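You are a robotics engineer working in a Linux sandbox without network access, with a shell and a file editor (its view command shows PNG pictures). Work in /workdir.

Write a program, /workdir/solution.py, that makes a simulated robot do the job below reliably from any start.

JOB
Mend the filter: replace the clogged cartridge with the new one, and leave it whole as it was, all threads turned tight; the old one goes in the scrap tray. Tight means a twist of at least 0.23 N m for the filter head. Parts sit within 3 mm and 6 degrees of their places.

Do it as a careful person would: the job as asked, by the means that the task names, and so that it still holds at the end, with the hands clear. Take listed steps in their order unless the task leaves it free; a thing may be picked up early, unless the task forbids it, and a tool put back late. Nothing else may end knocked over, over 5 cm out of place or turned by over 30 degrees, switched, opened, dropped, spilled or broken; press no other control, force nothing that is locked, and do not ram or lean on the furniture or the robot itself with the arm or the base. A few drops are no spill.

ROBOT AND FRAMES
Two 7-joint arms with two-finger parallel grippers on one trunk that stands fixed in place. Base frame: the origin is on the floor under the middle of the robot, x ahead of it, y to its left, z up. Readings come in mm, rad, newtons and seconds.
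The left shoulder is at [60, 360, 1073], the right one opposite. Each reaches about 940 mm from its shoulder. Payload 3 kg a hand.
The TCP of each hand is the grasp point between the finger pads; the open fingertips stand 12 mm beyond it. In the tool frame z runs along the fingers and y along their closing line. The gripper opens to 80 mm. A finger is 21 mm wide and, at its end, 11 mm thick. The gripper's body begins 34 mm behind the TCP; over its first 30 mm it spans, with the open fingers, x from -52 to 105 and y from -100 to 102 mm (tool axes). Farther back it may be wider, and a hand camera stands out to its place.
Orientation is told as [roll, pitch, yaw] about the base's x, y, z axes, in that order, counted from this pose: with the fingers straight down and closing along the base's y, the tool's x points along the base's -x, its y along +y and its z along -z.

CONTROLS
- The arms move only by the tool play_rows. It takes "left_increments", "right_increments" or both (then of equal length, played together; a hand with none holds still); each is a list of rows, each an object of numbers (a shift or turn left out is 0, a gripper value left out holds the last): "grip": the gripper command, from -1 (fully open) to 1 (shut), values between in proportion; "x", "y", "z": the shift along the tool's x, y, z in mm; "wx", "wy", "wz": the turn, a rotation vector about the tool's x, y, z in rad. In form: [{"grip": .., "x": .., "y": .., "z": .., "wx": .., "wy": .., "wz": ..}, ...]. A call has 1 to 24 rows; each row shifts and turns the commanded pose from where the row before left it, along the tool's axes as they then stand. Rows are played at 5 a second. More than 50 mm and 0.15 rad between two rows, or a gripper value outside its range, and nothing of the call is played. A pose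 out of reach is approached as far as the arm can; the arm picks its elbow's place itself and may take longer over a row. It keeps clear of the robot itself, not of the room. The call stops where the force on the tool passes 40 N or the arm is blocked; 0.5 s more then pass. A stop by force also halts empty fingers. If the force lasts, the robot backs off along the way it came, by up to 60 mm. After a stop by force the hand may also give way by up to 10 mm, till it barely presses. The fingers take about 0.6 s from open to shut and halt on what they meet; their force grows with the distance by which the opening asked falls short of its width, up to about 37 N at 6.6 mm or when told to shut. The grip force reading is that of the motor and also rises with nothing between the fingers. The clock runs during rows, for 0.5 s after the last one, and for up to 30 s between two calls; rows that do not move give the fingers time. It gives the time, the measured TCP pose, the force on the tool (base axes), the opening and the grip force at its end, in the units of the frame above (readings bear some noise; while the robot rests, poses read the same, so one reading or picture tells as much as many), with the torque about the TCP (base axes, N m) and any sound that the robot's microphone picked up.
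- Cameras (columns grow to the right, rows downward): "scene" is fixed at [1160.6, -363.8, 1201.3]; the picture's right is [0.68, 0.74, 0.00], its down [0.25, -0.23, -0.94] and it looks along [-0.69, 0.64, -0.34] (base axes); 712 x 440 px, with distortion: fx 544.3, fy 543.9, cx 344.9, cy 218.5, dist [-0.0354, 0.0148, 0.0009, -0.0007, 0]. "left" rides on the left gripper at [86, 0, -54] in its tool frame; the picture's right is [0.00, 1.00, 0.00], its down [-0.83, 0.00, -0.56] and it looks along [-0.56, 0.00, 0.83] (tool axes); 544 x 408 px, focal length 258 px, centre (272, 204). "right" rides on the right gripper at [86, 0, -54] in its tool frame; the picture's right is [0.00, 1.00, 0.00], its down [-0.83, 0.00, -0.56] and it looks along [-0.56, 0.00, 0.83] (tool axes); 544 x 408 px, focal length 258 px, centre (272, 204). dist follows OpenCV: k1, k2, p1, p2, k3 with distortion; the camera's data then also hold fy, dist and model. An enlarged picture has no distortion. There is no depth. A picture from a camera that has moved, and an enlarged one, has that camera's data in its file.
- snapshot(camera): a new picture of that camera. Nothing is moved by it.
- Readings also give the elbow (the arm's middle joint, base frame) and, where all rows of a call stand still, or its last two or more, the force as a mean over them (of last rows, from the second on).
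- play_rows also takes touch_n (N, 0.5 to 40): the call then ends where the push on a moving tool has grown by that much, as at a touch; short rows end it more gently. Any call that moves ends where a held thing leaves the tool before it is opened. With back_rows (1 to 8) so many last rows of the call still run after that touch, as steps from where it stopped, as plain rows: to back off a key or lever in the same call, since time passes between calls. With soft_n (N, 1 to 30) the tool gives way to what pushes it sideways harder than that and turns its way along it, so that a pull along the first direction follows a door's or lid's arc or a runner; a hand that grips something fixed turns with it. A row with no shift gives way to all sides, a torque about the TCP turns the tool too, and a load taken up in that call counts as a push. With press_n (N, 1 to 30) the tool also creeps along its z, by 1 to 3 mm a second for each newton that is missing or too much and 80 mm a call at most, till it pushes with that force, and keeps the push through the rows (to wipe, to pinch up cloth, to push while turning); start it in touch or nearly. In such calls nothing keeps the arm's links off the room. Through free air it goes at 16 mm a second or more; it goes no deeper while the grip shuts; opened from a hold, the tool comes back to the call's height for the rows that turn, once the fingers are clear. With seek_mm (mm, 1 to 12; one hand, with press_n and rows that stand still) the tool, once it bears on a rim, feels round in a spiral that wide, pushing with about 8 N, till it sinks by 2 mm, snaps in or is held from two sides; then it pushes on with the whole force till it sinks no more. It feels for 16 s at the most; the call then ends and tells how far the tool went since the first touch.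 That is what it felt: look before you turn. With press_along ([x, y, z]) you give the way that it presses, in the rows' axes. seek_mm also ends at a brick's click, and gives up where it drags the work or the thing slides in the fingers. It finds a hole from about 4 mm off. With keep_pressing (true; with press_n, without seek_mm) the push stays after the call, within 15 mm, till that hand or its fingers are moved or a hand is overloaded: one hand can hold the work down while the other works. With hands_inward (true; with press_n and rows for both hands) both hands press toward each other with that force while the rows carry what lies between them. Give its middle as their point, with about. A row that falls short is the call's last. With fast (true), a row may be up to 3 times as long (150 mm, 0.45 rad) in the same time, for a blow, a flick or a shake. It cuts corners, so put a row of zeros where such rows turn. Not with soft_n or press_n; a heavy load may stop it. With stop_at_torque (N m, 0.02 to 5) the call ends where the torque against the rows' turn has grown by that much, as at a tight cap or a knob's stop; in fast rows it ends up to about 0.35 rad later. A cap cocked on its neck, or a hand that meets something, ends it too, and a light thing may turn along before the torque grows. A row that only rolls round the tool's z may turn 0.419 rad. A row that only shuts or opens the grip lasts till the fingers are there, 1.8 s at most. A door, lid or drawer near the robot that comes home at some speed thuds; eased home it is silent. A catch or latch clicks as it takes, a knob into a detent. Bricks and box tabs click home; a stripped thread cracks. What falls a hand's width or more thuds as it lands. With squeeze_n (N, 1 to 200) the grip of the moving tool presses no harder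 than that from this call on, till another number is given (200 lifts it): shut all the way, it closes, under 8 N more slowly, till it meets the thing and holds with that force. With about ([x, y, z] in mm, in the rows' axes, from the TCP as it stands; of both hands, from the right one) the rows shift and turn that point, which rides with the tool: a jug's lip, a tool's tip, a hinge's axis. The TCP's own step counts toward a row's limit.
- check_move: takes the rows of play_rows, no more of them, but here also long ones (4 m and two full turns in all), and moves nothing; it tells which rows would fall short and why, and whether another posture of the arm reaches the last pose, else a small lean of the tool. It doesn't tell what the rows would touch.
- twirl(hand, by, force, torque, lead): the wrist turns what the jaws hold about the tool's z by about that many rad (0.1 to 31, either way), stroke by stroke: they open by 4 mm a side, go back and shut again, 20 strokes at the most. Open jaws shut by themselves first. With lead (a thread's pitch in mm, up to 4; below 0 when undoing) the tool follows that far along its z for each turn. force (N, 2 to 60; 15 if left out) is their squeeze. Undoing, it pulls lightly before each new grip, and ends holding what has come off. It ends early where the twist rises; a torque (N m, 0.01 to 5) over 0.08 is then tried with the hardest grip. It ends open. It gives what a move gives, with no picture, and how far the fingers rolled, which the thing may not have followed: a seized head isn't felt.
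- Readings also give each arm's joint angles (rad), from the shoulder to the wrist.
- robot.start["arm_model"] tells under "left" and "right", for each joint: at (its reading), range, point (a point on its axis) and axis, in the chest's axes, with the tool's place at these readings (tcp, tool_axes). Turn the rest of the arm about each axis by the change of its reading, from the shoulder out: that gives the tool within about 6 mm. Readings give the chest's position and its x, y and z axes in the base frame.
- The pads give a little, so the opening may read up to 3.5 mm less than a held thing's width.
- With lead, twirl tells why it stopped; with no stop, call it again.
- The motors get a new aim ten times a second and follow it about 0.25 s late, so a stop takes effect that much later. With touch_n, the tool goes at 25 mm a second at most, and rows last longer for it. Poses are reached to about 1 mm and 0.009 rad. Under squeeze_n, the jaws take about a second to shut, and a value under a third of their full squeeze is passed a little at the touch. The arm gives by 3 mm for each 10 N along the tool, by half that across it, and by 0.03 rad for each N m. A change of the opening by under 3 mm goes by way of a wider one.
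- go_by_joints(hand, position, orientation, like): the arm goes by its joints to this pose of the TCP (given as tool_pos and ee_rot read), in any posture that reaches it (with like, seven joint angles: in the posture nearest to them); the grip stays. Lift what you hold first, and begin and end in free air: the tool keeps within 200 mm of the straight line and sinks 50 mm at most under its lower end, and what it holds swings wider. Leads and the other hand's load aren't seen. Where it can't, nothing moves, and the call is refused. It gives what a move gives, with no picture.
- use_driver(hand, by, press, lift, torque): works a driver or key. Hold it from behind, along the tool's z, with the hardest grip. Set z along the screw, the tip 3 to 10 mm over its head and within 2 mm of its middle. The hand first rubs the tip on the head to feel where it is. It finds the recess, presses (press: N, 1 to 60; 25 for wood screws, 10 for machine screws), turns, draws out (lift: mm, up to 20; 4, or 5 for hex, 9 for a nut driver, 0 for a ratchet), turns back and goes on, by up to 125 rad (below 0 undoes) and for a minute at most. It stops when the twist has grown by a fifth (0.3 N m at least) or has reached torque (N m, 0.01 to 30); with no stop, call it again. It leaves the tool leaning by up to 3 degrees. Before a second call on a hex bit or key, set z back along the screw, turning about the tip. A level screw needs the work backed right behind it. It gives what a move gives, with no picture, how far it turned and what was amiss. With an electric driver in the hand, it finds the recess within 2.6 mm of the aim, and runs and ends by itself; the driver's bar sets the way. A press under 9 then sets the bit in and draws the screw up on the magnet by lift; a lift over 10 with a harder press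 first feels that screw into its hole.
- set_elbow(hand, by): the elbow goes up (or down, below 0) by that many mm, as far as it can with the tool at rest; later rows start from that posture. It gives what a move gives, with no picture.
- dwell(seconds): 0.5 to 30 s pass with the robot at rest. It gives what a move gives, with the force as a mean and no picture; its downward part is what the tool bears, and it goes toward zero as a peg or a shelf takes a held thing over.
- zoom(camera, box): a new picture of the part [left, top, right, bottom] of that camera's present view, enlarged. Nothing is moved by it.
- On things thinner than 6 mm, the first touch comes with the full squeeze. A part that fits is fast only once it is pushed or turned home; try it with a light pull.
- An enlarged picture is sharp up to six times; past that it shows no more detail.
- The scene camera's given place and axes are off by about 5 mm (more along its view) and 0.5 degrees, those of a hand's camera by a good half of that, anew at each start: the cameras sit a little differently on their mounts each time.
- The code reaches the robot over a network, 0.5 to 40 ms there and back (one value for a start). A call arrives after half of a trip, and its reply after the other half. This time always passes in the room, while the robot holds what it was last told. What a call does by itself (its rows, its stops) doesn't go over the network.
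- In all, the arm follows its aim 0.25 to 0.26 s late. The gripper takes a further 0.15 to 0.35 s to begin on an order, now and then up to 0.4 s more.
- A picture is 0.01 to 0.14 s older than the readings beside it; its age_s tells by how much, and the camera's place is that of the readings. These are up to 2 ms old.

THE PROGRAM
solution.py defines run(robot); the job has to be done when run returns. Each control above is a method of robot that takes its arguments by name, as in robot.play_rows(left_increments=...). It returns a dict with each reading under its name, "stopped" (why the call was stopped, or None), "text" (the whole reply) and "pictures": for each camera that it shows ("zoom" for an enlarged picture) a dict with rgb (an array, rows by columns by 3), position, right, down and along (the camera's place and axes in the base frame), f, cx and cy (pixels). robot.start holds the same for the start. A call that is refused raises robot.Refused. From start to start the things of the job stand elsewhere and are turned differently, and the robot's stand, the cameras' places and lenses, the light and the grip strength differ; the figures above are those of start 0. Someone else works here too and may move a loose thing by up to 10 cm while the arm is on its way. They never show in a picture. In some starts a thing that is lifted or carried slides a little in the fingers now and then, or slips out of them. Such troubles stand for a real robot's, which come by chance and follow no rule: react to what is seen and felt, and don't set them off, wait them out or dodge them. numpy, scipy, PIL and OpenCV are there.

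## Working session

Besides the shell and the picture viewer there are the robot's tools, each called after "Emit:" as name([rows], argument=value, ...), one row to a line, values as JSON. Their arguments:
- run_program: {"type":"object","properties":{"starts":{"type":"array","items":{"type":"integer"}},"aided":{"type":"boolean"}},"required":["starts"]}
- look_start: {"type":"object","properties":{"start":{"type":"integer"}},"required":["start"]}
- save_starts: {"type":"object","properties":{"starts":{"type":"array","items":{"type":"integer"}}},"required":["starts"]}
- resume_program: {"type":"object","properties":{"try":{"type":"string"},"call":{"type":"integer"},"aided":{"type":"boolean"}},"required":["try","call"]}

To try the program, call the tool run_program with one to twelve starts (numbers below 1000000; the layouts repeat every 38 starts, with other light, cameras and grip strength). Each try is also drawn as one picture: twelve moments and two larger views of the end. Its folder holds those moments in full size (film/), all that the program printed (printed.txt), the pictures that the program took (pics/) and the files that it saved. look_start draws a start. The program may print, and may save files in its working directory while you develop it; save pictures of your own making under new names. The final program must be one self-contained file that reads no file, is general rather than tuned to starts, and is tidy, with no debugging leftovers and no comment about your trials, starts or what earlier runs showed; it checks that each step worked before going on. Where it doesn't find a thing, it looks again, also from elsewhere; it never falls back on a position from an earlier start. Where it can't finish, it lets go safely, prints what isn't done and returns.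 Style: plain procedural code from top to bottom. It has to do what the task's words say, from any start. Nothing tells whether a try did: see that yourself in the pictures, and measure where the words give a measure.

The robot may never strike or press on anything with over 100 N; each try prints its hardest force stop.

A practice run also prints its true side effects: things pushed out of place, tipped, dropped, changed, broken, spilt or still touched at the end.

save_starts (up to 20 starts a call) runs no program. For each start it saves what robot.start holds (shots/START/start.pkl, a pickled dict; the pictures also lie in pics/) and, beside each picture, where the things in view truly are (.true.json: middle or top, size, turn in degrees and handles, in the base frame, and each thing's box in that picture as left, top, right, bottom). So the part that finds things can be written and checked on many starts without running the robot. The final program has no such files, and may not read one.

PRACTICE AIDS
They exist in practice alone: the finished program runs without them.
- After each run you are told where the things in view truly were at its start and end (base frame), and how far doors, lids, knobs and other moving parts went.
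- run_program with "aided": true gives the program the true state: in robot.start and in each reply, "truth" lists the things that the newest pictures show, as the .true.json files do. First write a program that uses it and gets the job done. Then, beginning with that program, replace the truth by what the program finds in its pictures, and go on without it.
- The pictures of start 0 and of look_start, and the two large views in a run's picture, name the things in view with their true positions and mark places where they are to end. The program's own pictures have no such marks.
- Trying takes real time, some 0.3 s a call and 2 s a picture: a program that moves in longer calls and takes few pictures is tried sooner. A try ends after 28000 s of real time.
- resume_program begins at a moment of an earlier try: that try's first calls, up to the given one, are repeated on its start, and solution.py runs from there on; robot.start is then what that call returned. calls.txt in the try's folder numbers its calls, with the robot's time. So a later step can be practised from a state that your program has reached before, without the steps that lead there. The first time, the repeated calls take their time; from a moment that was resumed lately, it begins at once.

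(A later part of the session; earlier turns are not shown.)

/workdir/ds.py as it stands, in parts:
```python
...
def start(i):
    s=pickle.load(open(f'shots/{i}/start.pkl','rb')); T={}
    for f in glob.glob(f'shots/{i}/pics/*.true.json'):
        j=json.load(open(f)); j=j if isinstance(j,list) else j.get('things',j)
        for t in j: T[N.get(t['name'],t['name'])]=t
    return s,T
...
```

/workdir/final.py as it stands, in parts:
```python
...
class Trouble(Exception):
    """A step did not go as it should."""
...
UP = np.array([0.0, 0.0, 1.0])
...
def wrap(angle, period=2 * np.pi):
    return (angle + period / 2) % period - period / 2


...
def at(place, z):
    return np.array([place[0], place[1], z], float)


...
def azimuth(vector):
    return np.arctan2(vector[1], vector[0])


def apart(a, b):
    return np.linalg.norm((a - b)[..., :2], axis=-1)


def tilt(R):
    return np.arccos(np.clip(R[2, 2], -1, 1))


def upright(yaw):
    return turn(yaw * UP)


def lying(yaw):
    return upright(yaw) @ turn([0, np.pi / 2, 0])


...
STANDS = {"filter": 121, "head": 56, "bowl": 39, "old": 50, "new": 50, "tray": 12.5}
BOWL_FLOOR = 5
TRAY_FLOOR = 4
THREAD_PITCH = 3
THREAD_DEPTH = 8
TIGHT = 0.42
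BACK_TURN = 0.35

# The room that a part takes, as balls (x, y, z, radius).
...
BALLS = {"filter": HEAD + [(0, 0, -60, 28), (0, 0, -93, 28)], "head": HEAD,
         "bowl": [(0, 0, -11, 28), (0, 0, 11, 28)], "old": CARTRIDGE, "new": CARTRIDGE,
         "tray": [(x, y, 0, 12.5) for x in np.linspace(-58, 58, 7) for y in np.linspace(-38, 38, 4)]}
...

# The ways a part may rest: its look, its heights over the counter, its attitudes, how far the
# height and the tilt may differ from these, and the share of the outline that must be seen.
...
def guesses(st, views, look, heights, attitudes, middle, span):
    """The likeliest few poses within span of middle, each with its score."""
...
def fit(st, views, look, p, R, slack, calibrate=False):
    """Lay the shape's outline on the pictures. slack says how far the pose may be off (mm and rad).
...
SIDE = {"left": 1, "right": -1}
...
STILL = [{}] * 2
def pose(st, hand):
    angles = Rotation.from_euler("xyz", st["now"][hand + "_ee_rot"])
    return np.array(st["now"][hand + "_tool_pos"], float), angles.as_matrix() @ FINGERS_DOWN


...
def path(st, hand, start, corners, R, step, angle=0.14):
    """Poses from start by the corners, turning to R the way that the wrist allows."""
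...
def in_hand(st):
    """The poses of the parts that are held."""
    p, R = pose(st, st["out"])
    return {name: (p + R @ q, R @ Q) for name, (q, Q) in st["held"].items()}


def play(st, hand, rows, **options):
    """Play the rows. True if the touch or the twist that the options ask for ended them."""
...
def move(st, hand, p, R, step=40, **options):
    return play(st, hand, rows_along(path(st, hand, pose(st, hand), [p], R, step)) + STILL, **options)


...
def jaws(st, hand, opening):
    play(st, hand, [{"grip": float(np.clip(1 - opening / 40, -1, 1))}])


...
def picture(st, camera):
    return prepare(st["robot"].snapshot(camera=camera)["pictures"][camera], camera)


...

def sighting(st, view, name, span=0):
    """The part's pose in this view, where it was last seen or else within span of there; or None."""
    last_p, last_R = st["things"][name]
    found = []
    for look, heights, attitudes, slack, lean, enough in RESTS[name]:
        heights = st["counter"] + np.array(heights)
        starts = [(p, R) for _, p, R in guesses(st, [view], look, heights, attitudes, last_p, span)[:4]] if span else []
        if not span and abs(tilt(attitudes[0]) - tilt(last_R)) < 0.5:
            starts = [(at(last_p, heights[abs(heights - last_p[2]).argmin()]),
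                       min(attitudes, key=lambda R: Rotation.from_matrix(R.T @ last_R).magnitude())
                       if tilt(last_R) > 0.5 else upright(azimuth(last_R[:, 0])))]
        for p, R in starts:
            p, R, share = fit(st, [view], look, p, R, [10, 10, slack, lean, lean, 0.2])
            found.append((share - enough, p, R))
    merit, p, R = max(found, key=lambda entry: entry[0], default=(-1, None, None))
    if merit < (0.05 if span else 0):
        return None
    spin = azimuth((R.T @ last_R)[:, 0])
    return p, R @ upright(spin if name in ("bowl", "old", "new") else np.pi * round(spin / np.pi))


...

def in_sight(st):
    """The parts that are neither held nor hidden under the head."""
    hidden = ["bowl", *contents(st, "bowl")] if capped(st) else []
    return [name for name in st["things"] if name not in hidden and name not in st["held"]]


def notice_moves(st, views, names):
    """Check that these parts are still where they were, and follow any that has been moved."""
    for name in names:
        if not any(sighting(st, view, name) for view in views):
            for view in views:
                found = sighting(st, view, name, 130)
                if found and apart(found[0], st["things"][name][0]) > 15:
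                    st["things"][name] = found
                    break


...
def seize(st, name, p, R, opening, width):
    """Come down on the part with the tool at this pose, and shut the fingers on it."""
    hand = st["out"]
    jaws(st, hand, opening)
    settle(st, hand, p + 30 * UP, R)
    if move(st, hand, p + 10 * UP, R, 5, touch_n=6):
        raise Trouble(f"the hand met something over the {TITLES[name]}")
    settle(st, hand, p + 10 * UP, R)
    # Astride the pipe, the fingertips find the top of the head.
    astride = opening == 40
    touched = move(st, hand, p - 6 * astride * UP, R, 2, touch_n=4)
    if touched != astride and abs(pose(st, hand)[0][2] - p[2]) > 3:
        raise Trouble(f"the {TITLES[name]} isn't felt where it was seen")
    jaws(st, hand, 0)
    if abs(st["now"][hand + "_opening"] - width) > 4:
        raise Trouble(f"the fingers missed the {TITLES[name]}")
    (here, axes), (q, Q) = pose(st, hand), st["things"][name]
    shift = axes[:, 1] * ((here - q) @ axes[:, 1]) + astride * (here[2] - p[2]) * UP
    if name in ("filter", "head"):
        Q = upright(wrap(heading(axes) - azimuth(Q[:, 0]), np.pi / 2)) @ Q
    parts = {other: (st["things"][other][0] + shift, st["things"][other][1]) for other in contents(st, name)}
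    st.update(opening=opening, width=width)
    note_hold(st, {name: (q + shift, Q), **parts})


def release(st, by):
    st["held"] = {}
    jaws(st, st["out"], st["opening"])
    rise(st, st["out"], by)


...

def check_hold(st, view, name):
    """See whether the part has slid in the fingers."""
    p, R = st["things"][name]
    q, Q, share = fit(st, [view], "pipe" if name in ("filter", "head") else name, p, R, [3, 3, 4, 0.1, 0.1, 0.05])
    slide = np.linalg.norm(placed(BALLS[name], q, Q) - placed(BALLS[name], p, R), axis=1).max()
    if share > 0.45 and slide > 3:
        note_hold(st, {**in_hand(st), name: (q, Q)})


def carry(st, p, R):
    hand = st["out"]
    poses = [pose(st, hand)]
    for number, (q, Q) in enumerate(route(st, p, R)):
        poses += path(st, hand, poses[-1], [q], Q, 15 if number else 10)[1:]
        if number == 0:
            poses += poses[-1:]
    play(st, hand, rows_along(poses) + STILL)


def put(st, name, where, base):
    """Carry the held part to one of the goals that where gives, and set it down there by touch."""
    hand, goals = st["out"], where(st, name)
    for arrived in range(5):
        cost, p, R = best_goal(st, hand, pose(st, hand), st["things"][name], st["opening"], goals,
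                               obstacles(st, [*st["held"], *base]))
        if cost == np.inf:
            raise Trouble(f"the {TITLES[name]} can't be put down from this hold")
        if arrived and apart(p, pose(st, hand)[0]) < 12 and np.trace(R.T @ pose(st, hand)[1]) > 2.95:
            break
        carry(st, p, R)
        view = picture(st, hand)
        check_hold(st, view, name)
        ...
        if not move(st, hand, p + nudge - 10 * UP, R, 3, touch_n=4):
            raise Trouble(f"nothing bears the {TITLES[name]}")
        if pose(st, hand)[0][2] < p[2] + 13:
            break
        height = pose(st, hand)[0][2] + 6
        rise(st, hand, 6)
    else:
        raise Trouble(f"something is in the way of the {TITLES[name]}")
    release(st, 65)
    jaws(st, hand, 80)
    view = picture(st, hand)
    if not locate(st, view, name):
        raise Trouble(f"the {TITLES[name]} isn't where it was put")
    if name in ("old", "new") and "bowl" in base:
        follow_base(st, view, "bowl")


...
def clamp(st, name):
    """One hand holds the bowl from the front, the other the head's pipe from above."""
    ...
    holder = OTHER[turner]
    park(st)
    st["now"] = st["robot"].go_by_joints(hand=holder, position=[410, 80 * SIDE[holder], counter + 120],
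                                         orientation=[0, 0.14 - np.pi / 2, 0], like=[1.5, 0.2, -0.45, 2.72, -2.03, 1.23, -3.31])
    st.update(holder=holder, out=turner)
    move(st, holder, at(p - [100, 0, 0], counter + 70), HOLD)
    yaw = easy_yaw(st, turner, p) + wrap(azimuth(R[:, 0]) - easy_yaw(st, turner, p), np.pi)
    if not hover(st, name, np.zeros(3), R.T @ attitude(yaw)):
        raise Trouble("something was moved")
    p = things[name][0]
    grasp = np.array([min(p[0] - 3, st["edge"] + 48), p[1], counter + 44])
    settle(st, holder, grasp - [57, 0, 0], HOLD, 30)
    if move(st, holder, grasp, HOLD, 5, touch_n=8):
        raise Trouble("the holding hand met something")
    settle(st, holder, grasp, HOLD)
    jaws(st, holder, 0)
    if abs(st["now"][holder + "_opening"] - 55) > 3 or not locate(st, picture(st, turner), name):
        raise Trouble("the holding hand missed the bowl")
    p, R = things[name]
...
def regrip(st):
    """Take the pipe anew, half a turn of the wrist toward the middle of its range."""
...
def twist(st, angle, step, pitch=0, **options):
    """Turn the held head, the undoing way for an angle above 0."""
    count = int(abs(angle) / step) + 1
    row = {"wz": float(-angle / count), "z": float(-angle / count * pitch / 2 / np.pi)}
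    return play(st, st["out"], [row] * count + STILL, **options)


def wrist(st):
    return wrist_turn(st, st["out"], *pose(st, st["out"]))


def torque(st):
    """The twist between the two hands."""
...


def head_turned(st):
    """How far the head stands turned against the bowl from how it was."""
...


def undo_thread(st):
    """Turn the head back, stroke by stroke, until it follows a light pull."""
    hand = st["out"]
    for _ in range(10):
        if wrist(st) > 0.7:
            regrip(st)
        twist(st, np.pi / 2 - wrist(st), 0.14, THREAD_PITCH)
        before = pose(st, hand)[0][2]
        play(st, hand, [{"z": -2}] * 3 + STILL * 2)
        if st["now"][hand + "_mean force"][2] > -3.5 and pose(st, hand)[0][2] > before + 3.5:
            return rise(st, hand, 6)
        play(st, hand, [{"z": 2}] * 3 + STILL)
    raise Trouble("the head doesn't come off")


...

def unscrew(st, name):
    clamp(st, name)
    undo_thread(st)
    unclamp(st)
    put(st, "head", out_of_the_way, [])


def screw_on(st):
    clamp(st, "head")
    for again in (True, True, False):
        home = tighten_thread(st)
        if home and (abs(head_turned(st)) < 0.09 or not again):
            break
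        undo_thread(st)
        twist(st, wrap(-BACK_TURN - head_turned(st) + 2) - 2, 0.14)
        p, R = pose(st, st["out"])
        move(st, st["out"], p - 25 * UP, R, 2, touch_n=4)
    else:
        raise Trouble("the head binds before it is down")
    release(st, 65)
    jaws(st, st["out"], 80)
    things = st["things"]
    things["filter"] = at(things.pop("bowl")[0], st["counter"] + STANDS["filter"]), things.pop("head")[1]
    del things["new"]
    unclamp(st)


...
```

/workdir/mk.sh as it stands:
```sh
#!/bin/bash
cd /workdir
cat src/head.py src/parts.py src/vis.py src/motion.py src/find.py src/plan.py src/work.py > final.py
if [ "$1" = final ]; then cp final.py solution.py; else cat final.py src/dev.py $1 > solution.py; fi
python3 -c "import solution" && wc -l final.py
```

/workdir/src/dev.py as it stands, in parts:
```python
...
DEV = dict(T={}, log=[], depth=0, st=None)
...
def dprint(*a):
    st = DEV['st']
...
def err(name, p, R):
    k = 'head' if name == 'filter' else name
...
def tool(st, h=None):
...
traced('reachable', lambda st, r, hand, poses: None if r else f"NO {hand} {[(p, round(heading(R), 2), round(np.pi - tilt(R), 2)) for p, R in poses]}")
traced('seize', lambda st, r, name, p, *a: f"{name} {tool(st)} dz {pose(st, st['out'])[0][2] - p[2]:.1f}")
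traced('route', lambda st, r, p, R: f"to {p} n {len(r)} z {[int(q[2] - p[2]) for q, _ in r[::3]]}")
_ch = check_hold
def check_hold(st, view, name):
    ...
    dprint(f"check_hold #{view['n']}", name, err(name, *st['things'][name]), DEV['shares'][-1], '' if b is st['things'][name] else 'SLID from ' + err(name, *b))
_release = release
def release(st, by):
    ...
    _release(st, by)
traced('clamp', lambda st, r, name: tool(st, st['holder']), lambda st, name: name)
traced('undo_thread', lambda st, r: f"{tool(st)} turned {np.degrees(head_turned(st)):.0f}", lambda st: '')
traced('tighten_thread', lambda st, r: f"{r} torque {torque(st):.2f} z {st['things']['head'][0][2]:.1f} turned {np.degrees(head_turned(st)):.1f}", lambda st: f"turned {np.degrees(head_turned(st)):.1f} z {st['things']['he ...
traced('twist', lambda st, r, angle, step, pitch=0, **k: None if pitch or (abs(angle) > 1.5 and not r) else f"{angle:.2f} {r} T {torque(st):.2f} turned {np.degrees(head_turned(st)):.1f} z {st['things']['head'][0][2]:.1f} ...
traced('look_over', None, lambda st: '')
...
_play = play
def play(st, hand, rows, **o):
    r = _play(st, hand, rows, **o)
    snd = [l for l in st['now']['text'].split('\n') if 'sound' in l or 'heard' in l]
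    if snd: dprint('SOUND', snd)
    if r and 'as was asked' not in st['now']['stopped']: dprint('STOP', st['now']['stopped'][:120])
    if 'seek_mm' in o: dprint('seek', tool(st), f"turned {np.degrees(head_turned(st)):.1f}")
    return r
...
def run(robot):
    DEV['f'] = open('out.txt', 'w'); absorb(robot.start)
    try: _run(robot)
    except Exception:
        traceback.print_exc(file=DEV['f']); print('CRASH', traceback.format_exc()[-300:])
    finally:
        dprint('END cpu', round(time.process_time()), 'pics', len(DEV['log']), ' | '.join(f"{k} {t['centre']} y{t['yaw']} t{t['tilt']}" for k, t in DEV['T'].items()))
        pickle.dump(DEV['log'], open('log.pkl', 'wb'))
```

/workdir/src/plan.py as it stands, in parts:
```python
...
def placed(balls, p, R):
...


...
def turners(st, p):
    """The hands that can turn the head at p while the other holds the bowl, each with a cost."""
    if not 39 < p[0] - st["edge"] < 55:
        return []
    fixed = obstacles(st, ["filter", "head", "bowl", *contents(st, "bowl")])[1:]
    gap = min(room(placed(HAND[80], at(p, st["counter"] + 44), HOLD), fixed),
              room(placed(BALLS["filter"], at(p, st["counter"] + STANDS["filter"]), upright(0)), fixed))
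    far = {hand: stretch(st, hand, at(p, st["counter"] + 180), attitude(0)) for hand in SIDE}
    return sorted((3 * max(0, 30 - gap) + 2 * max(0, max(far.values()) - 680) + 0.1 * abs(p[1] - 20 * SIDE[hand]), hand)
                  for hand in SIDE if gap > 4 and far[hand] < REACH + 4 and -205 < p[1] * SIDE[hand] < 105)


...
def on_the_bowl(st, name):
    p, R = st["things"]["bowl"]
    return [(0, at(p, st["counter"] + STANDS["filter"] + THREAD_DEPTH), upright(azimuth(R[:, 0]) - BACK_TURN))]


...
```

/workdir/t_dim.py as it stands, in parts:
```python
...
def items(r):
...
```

View /workdir/v/a.png

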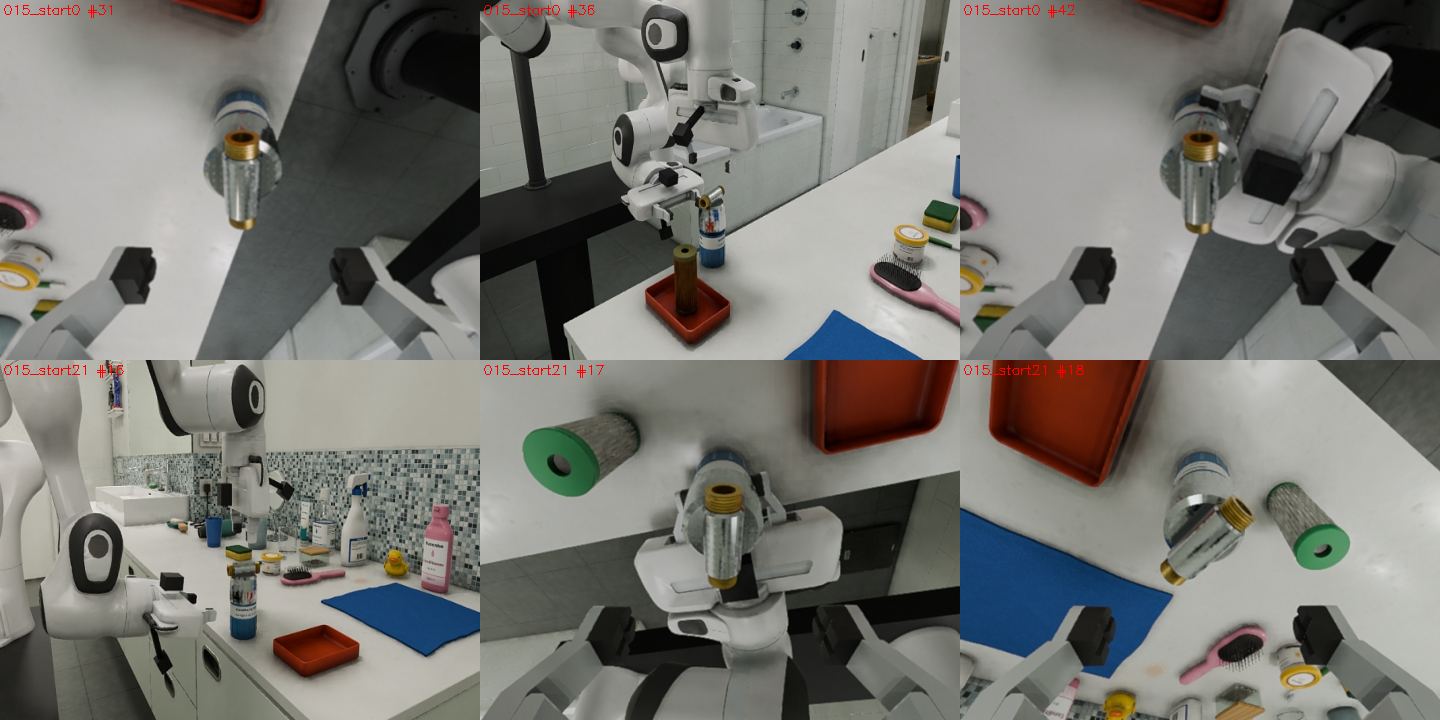

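```bash
cd /workdir && awk '$2>243 && $2<257' runs/015_start21/calls.txt | tr '\n' ';'; echo; awk '$2>611 && $2<660' runs/015_start0/calls.txt | tr '\n' ';'
cat > solution.py <<'EOF'
def sh(r):
    return ' '.join(f"{h[0]}: p={r[h+'_tool_pos']} rot={r[h+'_ee_rot']} F={r.get(h+'_mean force',r[h+'_force'])} M={r[h+'_moment']} w={r[h+'_opening']} ff={r[h+'_finger_force']}\n" for h in('right','left'))+str(r['stopped'])
def run(robot):
    print(sh(robot.start))
    if robot.start['clock']<400:
        for i in range(4):
            print(sh(robot.play_rows(right_increments=[{'z':-2}]*(3 if i==0 else 1)+[{}]*4)))
    else:
        print(robot.start['right_joint angles'],robot.start['right_elbow'],robot.start['left_elbow'])
        for i in range(6):
            r=robot.play_rows(right_increments=[{'wz':-0.06}]+[{}]*2,press_n=3); print(sh(r))
EOF
```

```text
133 244.8 s play_rows;134 245.9 s play_rows;135 251.2 s play_rows;136 252.0 s play_rows;137 253.9 s play_rows;138 255.0 s play_rows;
344 612.6 s play_rows;345 613.8 s play_rows;346 615.9 s play_rows;347 632.8 s play_rows;348 638.0 s play_rows;349 639.7 s play_rows;350 641.3 s play_rows;351 646.6 s play_rows;352 647.3 s play_rows;353 648.1 s play_rows;354 649.2 s play_rows;355 651.1 s play_rows;356 652.3 s play_rows;357 654.2 s play_rows;358 655.4 s play_rows;359 656.3 s play_rows;
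```

Emit:
resume_program(try="015_start21", call=136)

```text
start 21: the program ran to its end; ended at 258 s after 4 calls; force stops 0; side effects: sf bowl is still touched; sf head is still touched; picture: runs/016_start21/film.png
truly, at the start (base frame, mm): filter bowl middle [709.0, -8.0, 819.0], turned -13.0 degrees; new cartridge middle [595.0, 68.0, 830.0], turned 24.0 degrees; filter head middle [709.0, -8.0, 879.0], turned -13.0 degrees; tray top [610.0, -165.0, 784.0], turned 0.0 degrees; lid middle [830.0, 300.0, 828.0], turned -90.0 degrees; body butter jar middle [830.0, 300.0, 805.0], turned -90.0 degrees; scrap tray middle [610.0, -165.0, 792.0], turned 0.0 degrees; hairbrush middle [910.0, 179.0, 800.0], turned 172.0 degrees
truly, at the end (base frame, mm): filter bowl middle [533.0, -21.0, 821.0], turned -13.0 degrees; new cartridge middle [595.0, 68.0, 830.0], turned 24.0 degrees; filter head middle [533.0, -21.0, 886.0], turned -10.0 degrees; tray top [610.0, -165.0, 784.0], turned 0.0 degrees; scrap tray middle [610.0, -165.0, 792.0], turned 0.0 degrees; counter cupboard door middle [494.0, -111.0, 536.0], turned to 0.0 degrees (shut 0.0, open 105.0); hairbrush middle [910.0, 179.0, 800.0], turned 172.0 degrees; face cloth middle [951.0, -119.0, 783.0]; lid middle [830.0, 300.0, 828.0], turned -90.0 degrees; right upper drawer middle [664.0, 350.0, 633.0], slid to 0.0 (shut 0.0, open 410.0); body butter jar middle [830.0, 300.0, 805.0], turned -90.0 degrees
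truly, parts that move: right upper drawer slides from 0 (shut) to 410 (open) mm: 0 at the start, 0 to 0 on the way, 0 at the end; counter cupboard door turns from 0 (shut) to 105 (open) degrees: 0 at the start, 0 to 0 on the way, 0 at the end
r: p=[533.0, -21.3, 908.6] rot=[0.002, 0.0, 2.974] F=[0.61, 1.46, -2.74] M=[0.05, -0.16, 0.06] w=23.8 ff=24.7
 l: p=[530.9, -20.9, 823.6] rot=[0.016, -1.426, -0.016] F=[-0.31, -1.04, 0.08] M=[0.1, 0.13, -0.07] w=55.3 ff=25.1
None
r: p=[532.7, -20.5, 916.5] rot=[0.0, 0.002, 2.972] F=[0.51, 0.63, 1.79] M=[0.01, -0.04, 0.01] w=23.8 ff=25.7
 l: p=[530.8, -20.6, 823.4] rot=[0.007, -1.424, -0.005] F=[-0.71, -0.06, -0.43] M=[0.02, 0.02, 0.04] w=55.3 ff=24.7
None
r: p=[532.8, -20.6, 916.6] rot=[0.002, 0.002, 2.974] F=[0.99, 0.39, -2.38] M=[-0.02, 0.0, -0.08] w=23.8 ff=25.1
 l: p=[530.9, -20.7, 823.5] rot=[0.0, -1.424, 0.002] F=[-0.65, -0.19, -0.4] M=[0.12, -0.15, 0.02] w=55.3 ff=24.8
None
r: p=[532.3, -21.5, 917.5] rot=[0.0, 0.002, 2.974] F=[0.97, 1.22, -6.19] M=[0.05, -0.11, 0.06] w=23.8 ff=25.2
 l: p=[530.7, -21.5, 824.6] rot=[0.011, -1.428, -0.009] F=[-1.23, -1.01, 3.32] M=[0.01, 0.04, -0.05] w=55.3 ff=25.0
None
r: p=[532.4, -21.4, 918.8] rot=[0.002, 0.002, 2.974] F=[1.36, 0.93, -9.51] M=[0.0, -0.11, -0.04] w=23.8 ff=25.0
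 l: p=[531.1, -21.5, 825.9] rot=[0.002, -1.428, 0.0] F=[-1.41, -1.02, 6.72] M=[0.13, -0.07, 0.01] w=55.3 ff=24.9
None
```

Emit:
resume_program(try="015_start0", call=345)

```text
start 0: the program ran to its end; ended at 613 s after 6 calls; force stops 1, the hardest at 44 N; side effects: sf bowl is still touched; picture: runs/017_start0/film.png
truly, at the start (base frame, mm): filter bowl middle [656.0, 282.0, 819.0], turned -55.0 degrees; new cartridge middle [811.0, 323.0, 830.0], turned -14.0 degrees; filter head middle [656.0, 282.0, 879.0], turned -55.0 degrees; tray top [710.0, -15.0, 784.0], turned 0.0 degrees; scrap tray middle [710.0, -15.0, 792.0], turned 0.0 degrees
truly, at the end (base frame, mm): filter bowl middle [657.0, 119.0, 819.0], turned -45.0 degrees; new cartridge middle [658.0, 119.0, 835.0], turned -11.0 degrees; filter head middle [672.0, 117.0, 897.0], turned -76.0 degrees; clogged cartridge middle [708.0, -16.0, 834.0], turned -66.0 degrees; tray top [710.0, -15.0, 784.0], turned 0.0 degrees; scrap tray middle [710.0, -15.0, 792.0], turned 0.0 degrees; counter cupboard door middle [594.0, 39.0, 536.0], turned to -0.0 degrees (shut 0.0, open 105.0); hairbrush middle [1010.0, 329.0, 800.0], turned 172.0 degrees; face cloth middle [1051.0, 31.0, 783.0]; lid middle [930.0, 450.0, 828.0], turned -90.0 degrees; right upper drawer middle [764.0, 500.0, 633.0], slid to 0.0 (shut 0.0, open 410.0); body butter jar middle [930.0, 450.0, 805.0], turned -90.0 degrees
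truly, parts that move: right upper drawer slides from 0 (shut) to 410 (open) mm: 0 at the start, 0 to 0 on the way, 0 at the end; counter cupboard door turns from 0 (shut) to 105 (open) degrees: 0 at the start, 0 to 0 on the way, -0 at the end
r: p=[631.8, 117.1, 960.4] rot=[-0.007, -0.021, 1.832] F=[0.09, 0.23, 0.09] M=[-0.01, -0.04, 0.03] w=0.0 ff=28.7
 l: p=[629.8, 119.4, 824.3] rot=[-0.033, -1.428, 0.028] F=[0.07, -0.08, 0.11] M=[0.0, 0.02, 0.01] w=46.4 ff=36.7
None
[-1.993, -0.846, 2.452, 1.265, 0.555, 1.201, -1.398] [219.2, -125.4, 1234.0] [172.4, 95.3, 1230.3]
r: p=[632.2, 117.1, 955.5] rot=[-0.009, -0.021, 1.889] F=[0.02, 0.36, -0.29] M=[-0.01, 0.03, 0.01] w=0.0 ff=28.4
 l: p=[629.8, 119.4, 824.3] rot=[-0.033, -1.428, 0.028] F=[-0.08, -0.4, 0.12] M=[0.0, 0.0, 0.0] w=46.4 ff=36.8
None
r: p=[632.5, 116.8, 952.7] rot=[-0.007, -0.021, 1.951] F=[0.27, -0.44, -0.12] M=[0.01, 0.01, 0.02] w=0.0 ff=28.8
 l: p=[629.8, 119.5, 824.3] rot=[-0.033, -1.428, 0.028] F=[-0.13, 0.06, -0.21] M=[0.01, 0.0, -0.06] w=46.4 ff=36.8
None
r: p=[632.1, 117.4, 948.8] rot=[-0.007, -0.021, 2.016] F=[0.23, -0.36, -0.12] M=[0.02, 0.01, 0.02] w=0.0 ff=29.1
 l: p=[629.8, 119.5, 824.3] rot=[-0.033, -1.428, 0.028] F=[-0.31, -0.05, -0.01] M=[0.04, -0.03, -0.04] w=46.4 ff=36.6
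None
r: p=[631.8, 117.5, 944.6] rot=[-0.009, -0.016, 2.074] F=[0.02, -0.23, -0.56] M=[-0.02, 0.02, 0.02] w=0.0 ff=28.5
 l: p=[629.8, 119.5, 824.3] rot=[-0.033, -1.428, 0.028] F=[-0.47, -0.1, 0.23] M=[0.04, -0.01, 0.0] w=46.4 ff=36.6
None
r: p=[632.1, 117.4, 941.1] rot=[-0.01, -0.016, 2.136] F=[0.0, 0.11, 0.16] M=[-0.01, -0.01, 0.01] w=0.0 ff=28.5
 l: p=[629.8, 119.5, 824.3] rot=[-0.031, -1.428, 0.028] F=[0.13, 0.05, 0.13] M=[-0.01, -0.02, 0.01] w=46.4 ff=37.0
None
r: p=[631.6, 117.6, 936.8] rot=[-0.01, -0.016, 2.192] F=[-0.19, 0.11, -0.32] M=[0.02, 0.0, 0.01] w=0.0 ff=29.1
 l: p=[629.8, 119.5, 824.3] rot=[-0.033, -1.428, 0.028] F=[0.22, -0.16, -0.01] M=[-0.03, -0.04, 0.0] w=46.4 ff=36.3
None
```

```bash
cd /workdir && python3 - <<'EOF'
def edit(f,*pairs):
    s=open(f).read()
    for a,b in pairs:
        assert s.count(a)==1,(f,a,s.count(a)); s=s.replace(a,b)
    open(f,'w').write(s)
def between(f,a,b,new):
    s=open(f).read(); i=s.index(a); j=s.index(b,i) if b else len(s); open(f,'w').write(s[:i]+new+s[j:])
open('ed.py','w').write('''def edit(f,*pairs):
    f='/workdir/src/'+f+'.py'; s=open(f).read()
    for a,b in pairs:
        assert s.count(a)==1,(f,a,s.count(a)); s=s.replace(a,b)
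    open(f,'w').write(s)
def between(f,a,b,new):
    f='/workdir/src/'+f+'.py'; s=open(f).read(); i=s.index(a); j=s.index(b,i) if b else len(s); open(f,'w').write(s[:i]+new+s[j:])
''')
EOF
python3 - <<'EOF'
import sys; sys.path.insert(0,'/workdir')
from ed import *
between('parts','# The ways a part may rest',None,'''# The ways a part may rest: its look, its height over what it stands on, its attitudes, how far the
# height and the tilt may differ from these, and the share of the outline that makes it certain.
HALF_TURN = np.arange(12) * np.pi / 12
ANY_YAW = [upright(yaw) for yaw in HALF_TURN]
ON_ITS_SIDE = [lying(yaw) for yaw in HALF_TURN]
RESTS = {
    "filter": [("pipe", 121, ANY_YAW, 0.1, 0.005, 0.58)],
    "head": [("pipe", 56, ANY_YAW, 0.1, 0.005, 0.58), ("pipe", 129, ANY_YAW, 2, 0.02, 0.58)],
    "bowl": [("bowl", 39, [upright(0)], 0.1, 0.002, 0.42)],
    "old": [("old cap", 50, [upright(0)], 0.1, 0.002, 0.68), ("old", 22, ON_ITS_SIDE, 4, 0.15, 0.65)],
    "new": [("new cap", 50, [upright(0)], 0.1, 0.002, 0.68), ("new", 22, ON_ITS_SIDE, 4, 0.15, 0.55)],
    "tray": [("tray", 12.5, ANY_YAW, 0.1, 0.002, 0.55)],
}


''')
edit('parts',('BACK_TURN = 0.35\n',''))
between('find','def sighting(','def in_sight','''def floor_under(st, name, p):
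    """The height of what a part at p stands on."""
    things = st["things"]
    if name in ("old", "new") and "bowl" in things and apart(p, things["bowl"][0]) < 15:
        return st["counter"] + BOWL_FLOOR
    in_tray = name != "tray" and (abs((p - things["tray"][0]) @ things["tray"][1])[:2] < [60, 40]).all()
    return st["counter"] + TRAY_FLOOR * in_tray


def sighting(st, view, name, span):
    """The part's pose in this view, where it was last seen or else within span of there; or None."""
    last_p, last_R = st["things"][name]
    found = [(0, None, None)]

    def consider(rest, p, R, trust):
        look, height, _, slack, lean, certain = rest
        p, R, share = fit(st, [view], look, at(p, floor_under(st, name, p) + height), R, [10, 10, slack, lean, lean, 0.2])
        found.append((share + trust - certain, p, R))

    rest = min(RESTS[name], key=lambda rest: abs(st["counter"] + rest[1] - last_p[2]) + 50 * abs(tilt(rest[2][0]) - tilt(last_R)))
    consider(rest, last_p, upright(azimuth(last_R[:, 0])) if tilt(rest[2][0]) < 0.1 else last_R, 0.15)
    if span and found[-1][0] < 0.15:
        for rest in RESTS[name]:
            for _, p, R in guesses(st, [view], rest[0], [st["counter"] + rest[1]], rest[2], last_p, span)[:4]:
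                consider(rest, p, R, 0)
    _, p, R = max(found, key=lambda entry: entry[0])
    if p is None:
        return None
    spin = azimuth((R.T @ last_R)[:, 0])
    return p, R @ upright(spin if name in ("bowl", "old", "new") else np.pi * round(spin / np.pi))


def locate(st, view, name, span=130):
    """Bring the part's pose up to date from this view. True if it was found."""
    found = sighting(st, view, name, span)
    if found:
        st["things"][name] = found
    return bool(found)


''')
edit('find',('sighting(st, view, name) for view','sighting(st, view, name, 0) for view'))
edit('plan',('upright(azimuth(R[:, 0]) - BACK_TURN))]','upright(azimuth(R[:, 0]) + 0.03))]'),
 ('+ 0.1 * abs(p[1] - 20 * SIDE[hand]), hand)','+ 0.15 * abs(p[1] - 40 * SIDE[hand]), hand)'))
edit('work',('p - 6 * astride * UP','p - 9 * astride * UP'))
between('work','def check_hold','def carry','''def seen_in_hand(st, view, name):
    """The held part's pose in the tool's frame as this view shows it, and whether it shows it well."""
    (p, R), look = pose(st, st["out"]), "pipe" if name in ("filter", "head") else name
    q, Q, share = fit(st, [view], look, *st["things"][name], [3, 3, 4, 0.1, 0.1, 0.05])
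    return R.T @ (q - p), R.T @ Q, share > 0.45


def follow_slide(st, name, before, after):
    """Allow for how far the part has slid in the fingers between two looks. True if it has."""
    q, Q = st["held"][name]
    spin = after[1] @ before[1].T
    slid = after[0] + spin @ (q - before[0]), spin @ Q
    by = np.linalg.norm(placed(BALLS[name], *slid) - placed(BALLS[name], q, Q), axis=1).max()
    if not (before[2] and after[2] and by > 2.5):
        return False
    st["held"][name] = slid
    st["things"].update(in_hand(st))
    return True


''')
edit('work',('''    hand, goals = st["out"], where(st, name)
''','''    hand, goals = st["out"], where(st, name)
    before = seen_in_hand(st, picture(st, hand), name)
'''),('''        check_hold(st, view, name)
''','''        after = seen_in_hand(st, view, name)
        if follow_slide(st, name, before, after):
            before = after
'''),
('''        raise Trouble("something was moved")
''','''        raise Trouble("something was moved")
    st["now"] = st["robot"].set_elbow(hand=turner, by=150)
'''))
between('work','def undo_thread','def unscrew','''def thread_left(st):
    """How far the head is over its tight place."""
    return st["things"]["head"][0][2] - st["counter"] - STANDS["filter"]


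def undo_thread(st):
    """Turn the head back, stroke by stroke, until it follows a light pull."""
    hand = st["out"]
    for _ in range(12):
        if wrist(st) > 0.7:
            regrip(st)
        twist(st, np.pi / 2 - wrist(st), 0.14, THREAD_PITCH)
        if thread_left(st) > THREAD_DEPTH - 2:
            p, R = pose(st, hand)
            if not move(st, hand, p + 15 * UP, R, 1.5, touch_n=7):
                return
            move(st, hand, p, R, 3)
    raise Trouble("the head doesn't come off")


def set_head_straight(st):
    """Turn the lifted head to stand on the bowl as it did, and lower it."""
    angle = 0.03 - head_turned(st)
    twist(st, wrap(wrist(st) + angle, np.pi) - wrist(st), 0.14)
    p, R = pose(st, st["out"])
    move(st, st["out"], p - 25 * UP, R, 2, touch_n=4)


def tighten_thread(st):
    """Seat the head and turn it down until it is tight. True if it went all the way."""
    play(st, st["out"], STILL, press_n=6, seek_mm=5)
    for _ in range(60):
        if torque(st) < 0.12:
            if wrist(st) < -1.3:
                regrip(st)
            twist(st, max(-1.6, -1.6 - wrist(st)), 0.075, press_n=4, stop_at_torque=0.17)
        else:
            twist(st, -0.03, 0.02)
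        if torque(st) > TIGHT:
            return thread_left(st) < 3.5
    raise Trouble("the head doesn't get tight")


''')
between('work','    clamp(st, "head")\n    for again','    release(st, 65)\n    jaws(st, st["out"], 80)','''    clamp(st, "head")
    for attempt in range(3):
        if attempt or abs(head_turned(st)) > 0.12:
            undo_thread(st)
            set_head_straight(st)
        if tighten_thread(st) and (abs(head_turned(st)) < 0.09 or attempt == 2):
            break
    else:
        raise Trouble("the head binds before it is down")
''')
edit('work',('''    angle = 0.03 - head_turned(st)
    twist(st, wrap(wrist(st) + angle, np.pi) - wrist(st), 0.14)
''','''    twist(st, wrap(wrist(st) + 0.03 - head_turned(st)) - wrist(st), 0.14)
'''))
between('dev','_ch = check_hold','_release = release','''_fs = follow_slide
def follow_slide(st, name, before, after):
    r = _fs(st, name, before, after)
    dprint(f"slide #{len(DEV['log']) - 1}", name, err(name, *st['things'][name]), before[2], after[2], after[0] - before[0], np.degrees(Rotation.from_matrix(after[1] @ before[1].T).as_rotvec()), 'SLID' * r)
    return r
''')
edit('dev',('''    r = _play(st, hand, rows, **o)
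''','''    try: r = _play(st, hand, rows, **o)
    finally:
        n = st['now']; tot = {k: round(sum(x.get(k, 0) for x in rows), 2) for k in ('x', 'y', 'z', 'wz', 'grip')}
        print(n['clock'], hand, len(rows), {k: v for k, v in tot.items() if v}, o or '', *[f"| {h[0]} {n[h+'_tool_pos']} {n[h+'_ee_rot'][2]} F{n.get(h+'_mean force', n[h+'_force'])} M{n[h+'_moment']} w{n[h+'_opening']} e{np.array(n[h+'_elbow']).round()} q7 {n[h+'_joint angles'][6]}" for h in SIDE if h == hand or st['holder']], (n['stopped'] or '')[:90], file=DEV['v'], flush=True)
'''),("DEV['f'] = open('out.txt', 'w');","DEV['f'] = open('out.txt', 'w'); DEV['v'] = open('verbose.txt', 'w');"),
("lambda st, r, name: tool(st, st['holder'])","lambda st, r, name: tool(st, st['holder']) + f\" elbows {np.linalg.norm(np.subtract(st['now']['left_elbow'], st['now']['right_elbow'])):.0f}\""),
("""f"{r} torque {torque(st):.2f} z""","""f"{r} elbows {np.linalg.norm(np.subtract(st['now']['left_elbow'], st['now']['right_elbow'])):.0f} torque {torque(st):.2f} z"""),
("None if pitch or (abs(angle) > 1.5 and not r) else","None if pitch or (abs(torque(st)) < 0.1 and not r) or abs(angle) < 0.05 else"),
("""lambda st, r, name, p, *a: f"{name} {tool(st)} dz {pose(st, st['out'])[0][2] - p[2]:.1f}")""","""lambda st, r, name, p, *a: None if st['holder'] and abs(pose(st, st['out'])[0][2] - p[2]) < 2 else f"{name} {tool(st)} dz {pose(st, st['out'])[0][2] - p[2]:.1f}")"""))
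EOF
./mk.sh
```

```text
1223 final.py
```

Emit:
run_program(starts=[0,21], aided=true)

```text
start 0: the program ran to its end; ended at 2507 s after 1399 calls; force stops 0; side effects: none; picture: runs/018_start0/film.png
truly, at the start (base frame, mm): filter bowl middle [656.0, 282.0, 819.0], turned -55.0 degrees; new cartridge middle [811.0, 323.0, 830.0], turned -14.0 degrees; filter head middle [656.0, 282.0, 879.0], turned -55.0 degrees; tray top [710.0, -15.0, 784.0], turned 0.0 degrees; scrap tray middle [710.0, -15.0, 792.0], turned 0.0 degrees
truly, at the end (base frame, mm): filter bowl middle [655.0, 281.0, 819.0], turned -104.0 degrees; filter head middle [655.0, 281.0, 879.0], turned -55.0 degrees; clogged cartridge middle [710.0, -18.0, 834.0], turned -68.0 degrees; tray top [710.0, -15.0, 784.0], turned 0.0 degrees
truly, parts that move: right upper drawer slides from 0 (shut) to 410 (open) mm: 0 at the start, 0 to 0 on the way, 0 at the end; counter cupboard door turns from 0 (shut) to 105 (open) degrees: 0 at the start, 0 to 0 on the way, 0 at the end
Looking again, since the hand doesn't get where it should be
Looking again, since the hand doesn't get where it should be
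Looking again, since the hand doesn't get where it should be
Looking again, since the hand doesn't get where it should be
Looking again, since the hand doesn't get where it should be
Looking again, since the head doesn't get tight

start 21: the program ran to its end; ended at 2793 s after 1604 calls; force stops 0; side effects: none; picture: runs/018_start21/film.png
truly, at the start (base frame, mm): filter bowl middle [709.0, -8.0, 819.0], turned -13.0 degrees; new cartridge middle [595.0, 68.0, 830.0], turned 24.0 degrees; filter head middle [709.0, -8.0, 879.0], turned -13.0 degrees; tray top [610.0, -165.0, 784.0], turned 0.0 degrees; lid middle [830.0, 300.0, 828.0], turned -90.0 degrees; body butter jar middle [830.0, 300.0, 805.0], turned -90.0 degrees; scrap tray middle [610.0, -165.0, 792.0], turned 0.0 degrees; hairbrush middle [910.0, 179.0, 800.0], turned 172.0 degrees
truly, at the end (base frame, mm): filter bowl middle [710.0, -8.0, 819.0], turned -59.0 degrees; new cartridge middle [711.0, -7.0, 835.0], turned -25.0 degrees; filter head middle [710.0, -8.0, 879.0], turned -13.0 degrees; clogged cartridge middle [608.0, -167.0, 834.0], turned -21.0 degrees; tray top [610.0, -165.0, 784.0], turned 0.0 degrees; scrap tray middle [610.0, -165.0, 792.0], turned 0.0 degrees
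truly, parts that move: right upper drawer slides from 0 (shut) to 410 (open) mm: 0 at the start, 0 to 0 on the way, 0 at the end; counter cupboard door turns from 0 (shut) to 105 (open) degrees: 0 at the start, 0 to 0 on the way, 0 at the end
Looking again, since a part slipped out of the fingers
Looking again, since a part slipped out of the fingers
Looking again, since the head doesn't get tight
Looking again, since the head doesn't get tight
Looking again, since the head doesn't get tight
```

```bash
cd /workdir; tail -n +9 runs/018_start0/out.txt | grep -v -e route -e release | cut -c1-150 | head -70; tail -n +9 runs/018_start21/out.txt | grep -v -e route -e release -e 'locate.*tilt 0/0 \[' | cut -c1-150 | head -50
```

```text
  55.1  shift filter at_the_edge
  60.0   locate #8 filter [656.  281.5 900.9] err [-0.  -0.5 -0.1] dyaw 0.0 tilt 0/0 [0.81] 
  74.1   seize filter l [655.6 282.5 903.4] yaw -0.96 lean 0.00 w 23.9 dz 0.2 
  78.5   slide #11 filter [631.7 121.2 915.3] err [ 0.7 -0.8  0.3] dyaw 0.8 tilt 0/0 True True [-0.3 -0.3 -0. ] [-0.1 -0.3  0.1] 
  86.3   locate #12 filter [629.9 118.7 900.9] err [-0.1 -1.3 -0.1] dyaw 0.1 tilt 0/0 [0.81] 
 101.7  calibrate right counter 779.9 mount [-1.8  0.1 -3.6] [ 0. -0.  0.] [630.5 119.3 900.9] err [ 0.5 -0.7 -0.1] dyaw -0.1 tilt 0/0 [0.72, 0.72] [5
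 101.7  clamp filter
 125.6   locate #16 filter [631.2 119.  900.9] err [ 1.2 -1.  -0.1] dyaw -0.6 tilt 0/0 [0.57, 0.57, 0.57, 0.42, 0.29] 
 139.7   locate #18 filter [631.1 118.9 900.9] err [ 1.1 -0.1 -0.1] dyaw -0.5 tilt 0/0 [0.68] 
 149.8   !! seize Trouble("the hand doesn't get where it should be")
 149.8  let_go 
 159.8  look_over 
 172.0   locate #19 head [628.9 119.1 905.2] err [-1.3  0.3  4.3] dyaw 2.9 tilt 1/0 <<<< [0.86] 
 178.7   locate #20 tray [707.8 -16.9 792.4] err [-2.2 -1.9  0.4] dyaw -0.1 tilt 0/0 [0.97] 
 185.5   locate #21 new [811.4 322.4 829.9] err [ 0.4 -0.6 -0.1] tilt 0/0 [1.0] 
 185.5  clamp head
 201.3   locate #22 head [632.4 117.3 905.4] err [ 2.5 -1.9  4.4] dyaw -0.1 tilt 1/0 <<<< [0.71] 
 217.5   locate #24 head [632.1 113.8 907.6] err [ 1.1 -3.3  6.6] dyaw 1.7 tilt 0/0 <<<< [0.62] 
 227.4   !! seize Trouble("the hand doesn't get where it should be")
 227.4  let_go 
 237.4  look_over 
 249.6   locate #25 head [629.1 117.1 906.5] err [-1.   0.2  5.5] dyaw 3.3 tilt 0/0 <<<< [0.85] 
 256.3   locate #26 tray [707.4 -17.  792.4] err [-2.6 -2.   0.4] dyaw -0.2 tilt 0/0 [1.0] 
 263.0   locate #27 new [811.2 322.9 829.9] err [ 0.2 -0.1 -0.1] tilt 0/0 [1.0] 
 263.0  clamp head
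 277.6   locate #28 head [632.4 115.  905.6] err [ 2.5 -2.3  4.6] dyaw 0.2 tilt 1/0 <<<< [0.78] 
 290.3   locate #30 head [632.3 111.2 907.7] err [ 1.4 -3.8  6.7] dyaw 1.6 tilt 0/0 <<<< [0.59] 
 298.4   !! seize Trouble("the hand doesn't get where it should be")
 298.4  let_go 
 308.1  look_over 
 320.3   locate #31 head [629.4 114.  905.9] err [-1.7 -0.9  4.9] dyaw 3.6 tilt 1/0 <<<< [0.81] 
 326.9   locate #32 tray [707.4 -17.  792.4] err [-2.6 -2.   0.4] dyaw -0.2 tilt 0/0 [0.96] 
 333.8   locate #33 new [811.5 322.6 829.9] err [ 0.5 -0.4 -0.1] tilt 0/0 [1.0] 
 333.8  clamp head
 349.7   locate #34 head [632.8 112.4 905.5] err [ 1.9 -2.8  4.5] dyaw 0.1 tilt 1/0 <<<< [0.72] 
 360.2   locate #36 head [632.7 109.  907.6] err [ 1.7 -3.1  6.6] dyaw 1.7 tilt 0/0 <<<< [0.57, 0.12, 0.24, 0.29, 0.38, 0.57, 0.57, 0.44, 0.24] 
 371.9   !! seize Trouble("the hand doesn't get where it should be")
 371.9  let_go 
 382.2  look_over 
 394.4   locate #37 head [630.1 111.8 905. ] err [-1.1  0.   4. ] dyaw 2.7 tilt 1/0 <<<< [0.86] 
 401.1   locate #38 tray [707.6 -17.1 792.4] err [-2.4 -2.1  0.4] dyaw -0.1 tilt 0/0 [0.99] 
 407.7   locate #39 new [811.7 322.9 829.9] err [ 0.7 -0.1 -0.1] tilt 0/0 [1.0] 
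 407.7  clamp head
 423.4   locate #40 head [633.  110.3 905.5] err [ 2.1 -1.9  4.5] dyaw -0.1 tilt 1/0 <<<< [0.69] 
 436.1   locate #42 head [632.7 107.3 907.6] err [ 1.7 -3.8  6.6] dyaw 1.2 tilt 0/0 <<<< [0.61] 
 445.7   !! seize Trouble("the hand doesn't get where it should be")
 445.7  let_go 
 455.9  look_over 
 468.1   locate #43 head [630.1 110.1 903.6] err [-1.1 -0.6  2.6] dyaw 2.4 tilt 1/0 [0.87] 
 474.5   locate #44 tray [707.8 -16.9 792.4] err [-2.2 -1.9  0.4] dyaw -0.2 tilt 0/0 [0.96] 
 481.4   locate #45 new [811.2 322.7 829.9] err [ 0.2 -0.3 -0.1] tilt 0/0 [1.0] 
 481.4  clamp head
 497.2   locate #46 head [632.8 108.5 905.4] err [ 1.9 -2.7  4.4] dyaw -0.4 tilt 1/0 <<<< [0.72] 
 510.2   locate #48 head [632.8 105.  907.5] err [ 1.9 -3.   6.5] dyaw 1.5 tilt 0/0 <<<< [0.57, 0.29, 0.22, 0.28, 0.13, 0.57, 0.57, 0.19, 0.23] 
 521.7   seize head r [633.7 108.9 903.8] yaw 2.20 lean 0.00 w 24.0 dz -6.0 
 521.7  clamp l [630.7 109.6 824.3] yaw 0.00 lean 1.43 w 55.3 elbows 387 
 521.7  undo_thread 
 683.5  undo_thread r [633.6 107.8 928.6] yaw 3.03 lean 0.00 w 23.8 turned 49 
 697.6  slide #50 head [ 675.1 -161.8  852.5] err [ 1.1 -1.9  0.5] dyaw -0.4 tilt 0/0 True True [-0.3 -0.6  1. ] [-0.1  0.4  0.3] 
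 707.7  locate #51 head [ 673.1 -158.5  835.9] err [ 1.1 -0.5 -0.1] dyaw -0.4 tilt 0/0 [0.84] 
 707.7  shift old in_the_tray
 725.9   locate #52 old [632.4 106.4 834.9] err [ 0.4 -1.6 -0.1] tilt 0/0 [1.0] 
 732.4   locate #54 old [631.9 106.9 834.9] err [-0.1 -1.1 -0.1] tilt 0/0 [1.0] 
 746.5   seize old r [630.8 107.9 874. ] yaw 0.78 lean 0.00 w 40.3 dz 0.1 
 753.0   slide #57 old [709.3 -18.9 871.7] err [-0.7  0.1 -0.3] tilt 0/0 True True [0.3 0.2 0.2] [ 0.4  3.7 -0.2] 
 753.0   locate #57 tray [708.3 -17.5 792.4] err [-1.7 -2.5  0.4] dyaw 0.0 tilt 0/0 [0.59] 
 765.6   locate #58 old [710.8 -18.  833.9] err [ 0.8  0.  -0.1] tilt 0/0 [1.0] 
 765.6  shift new in_the_bowl
 776.5   locate #59 new [812.  322.5 829.9] err [ 1.  -0.5 -0.1] tilt 0/0 [1.0] 
 788.7   seize new l [811.7 322.8 868.9] yaw -0.39 lean 0.00 w 40.5 dz 0.0 
  54.2  shift filter at_the_edge
  72.7   seize filter r [708.9  -7.8 903.4] yaw -0.22 lean 0.00 w 24.1 dz 0.3 
  77.1   slide #11 filter [532.3 -31.3 917.3] err [ 0.3 -0.4  0.3] dyaw 0.3 tilt 0/0 True True [ 0.4  0.1 -0.3] [-0.4  0.1  0.2] 
  99.2  calibrate left counter 779.8 mount [ 0.9 -0.4  1.8] [ 0.1  0.  -0. ] [530.9 -29.7 900.8] err [-1.2 -0.7 -0.2] dyaw 1.1 tilt 0/0 [0.89, 0.89] [
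  99.2  clamp filter
 142.9  clamp l [529.8 -30.  823.8] yaw -0.00 lean 1.43 w 55.4 elbows 405 
 142.9  undo_thread 
 295.8  undo_thread r [532.2 -30.  927.2] yaw 2.96 lean 0.00 w 24.2 turned 2 
 307.2  slide #20 head [645.6 -30.5 852.1] err [-0.5 -0.5  0.1] dyaw 0.1 tilt 0/0 True True [-0.  -0.3  0.8] [-0.1  0.2 -0.3] 
 317.0  shift old in_the_tray
 349.8   seize old r [533.1 -29.9 874.1] yaw 0.39 lean 0.00 w 40.8 dz 0.3 
 352.5   !! shift Trouble('a part slipped out of the fingers')
 352.5  let_go 
 356.5  look_over 
 373.0  shift old in_the_tray
 392.2   seize old r [532.3 -28.1 873.6] yaw 0.39 lean 0.00 w 40.9 dz -0.2 
 394.6   !! shift Trouble('a part slipped out of the fingers')
 394.6  let_go 
 398.8  look_over 
 415.2  shift old in_the_tray
 430.3   seize old r [531.6 -28.4 873.9] yaw 0.39 lean 0.01 w 40.7 dz 0.1 
 437.0   slide #41 old [ 607.9 -167.   869.5] err [-0.1  0.  -0.5] tilt 0/0 True True [ 0.8 -0.3  0. ] [-0.   1.6  0.1] 
 445.8  shift new in_the_bowl
 462.4   seize new r [595.6  68.  868.8] yaw 0.78 lean 0.01 w 41.3 dz 0.0 
 467.0   slide #46 new [530.9 -30.1 922.6] err [-0.1 -0.1 -0.4] tilt 0/0 True True [ 0.1 -0.6  0.1] [-0.1  1.8 -0. ] 
 479.8  shift head on_the_bowl
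 498.6   seize head r [646.1 -29.4 838.2] yaw 2.93 lean 0.00 w 24.2 dz 0.1 
 505.5   slide #51 head [530.2 -31.8 954.8] err [ 0.1  0.1 -0.2] dyaw -0.4 tilt 0/0 True True [ 0.1  0.4 -0.8] [-0.  -0.2 -0.1] 
 516.5   locate #52 head [533.  -29.8 910.6] err [ 0.7 -0.8  1.6] dyaw 0.6 tilt 1/0 [0.89] 
 516.5  clamp head
 556.5  clamp l [528.1 -29.1 823.2] yaw 0.01 lean 1.43 w 55.2 elbows 332 
 556.5  tighten_thread turned 2.0 z 908.7
 573.6   seek r [530.4 -32.2 910.9] yaw -0.18 lean 0.01 w 23.9 turned 2.0
 756.5   STOP stopped in row 18 (right hand): the torque grew by the amount asked; the commanded pose is now the measured one
 756.5   twist -1.54 True T -0.20 turned 18.2 z 901.4 
 757.5   STOP stopped in row 2 (right hand): the torque grew by the amount asked; the commanded pose is now the measured one
 757.5   twist -0.31 True T -0.21 turned 16.2 z 901.3 
 776.1   STOP stopped in row 2 (right hand): the torque grew by the amount asked; the commanded pose is now the measured one
 776.1   twist -1.60 True T -0.16 turned 14.1 z 901.3 
 777.0   STOP stopped in row 2 (right hand): the torque grew by the amount asked; the commanded pose is now the measured one
 777.0   twist -1.60 True T -0.24 turned 12.1 z 901.2 
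 777.9   STOP stopped in row 2 (right hand): the torque grew by the amount asked; the commanded pose is now the measured one
 777.9   twist -1.60 True T -0.24 turned 10.4 z 901.2 
 778.8   STOP stopped in row 2 (right hand): the torque grew by the amount asked; the commanded pose is now the measured one
 778.8   twist -1.60 True T -0.29 turned 8.6 z 901.1 
 779.7   STOP stopped in row 2 (right hand): the torque grew by the amount asked; the commanded pose is now the measured one
 779.7   twist -1.60 True T -0.20 turned 7.0 z 901.1 
 780.6   STOP stopped in row 2 (right hand): the torque grew by the amount asked; the commanded pose is now the measured one
 780.6   twist -1.60 True T -0.28 turned 5.5 z 901.1 
 781.5   STOP stopped in row 2 (right hand): the torque grew by the amount asked; the commanded pose is now the measured one
```

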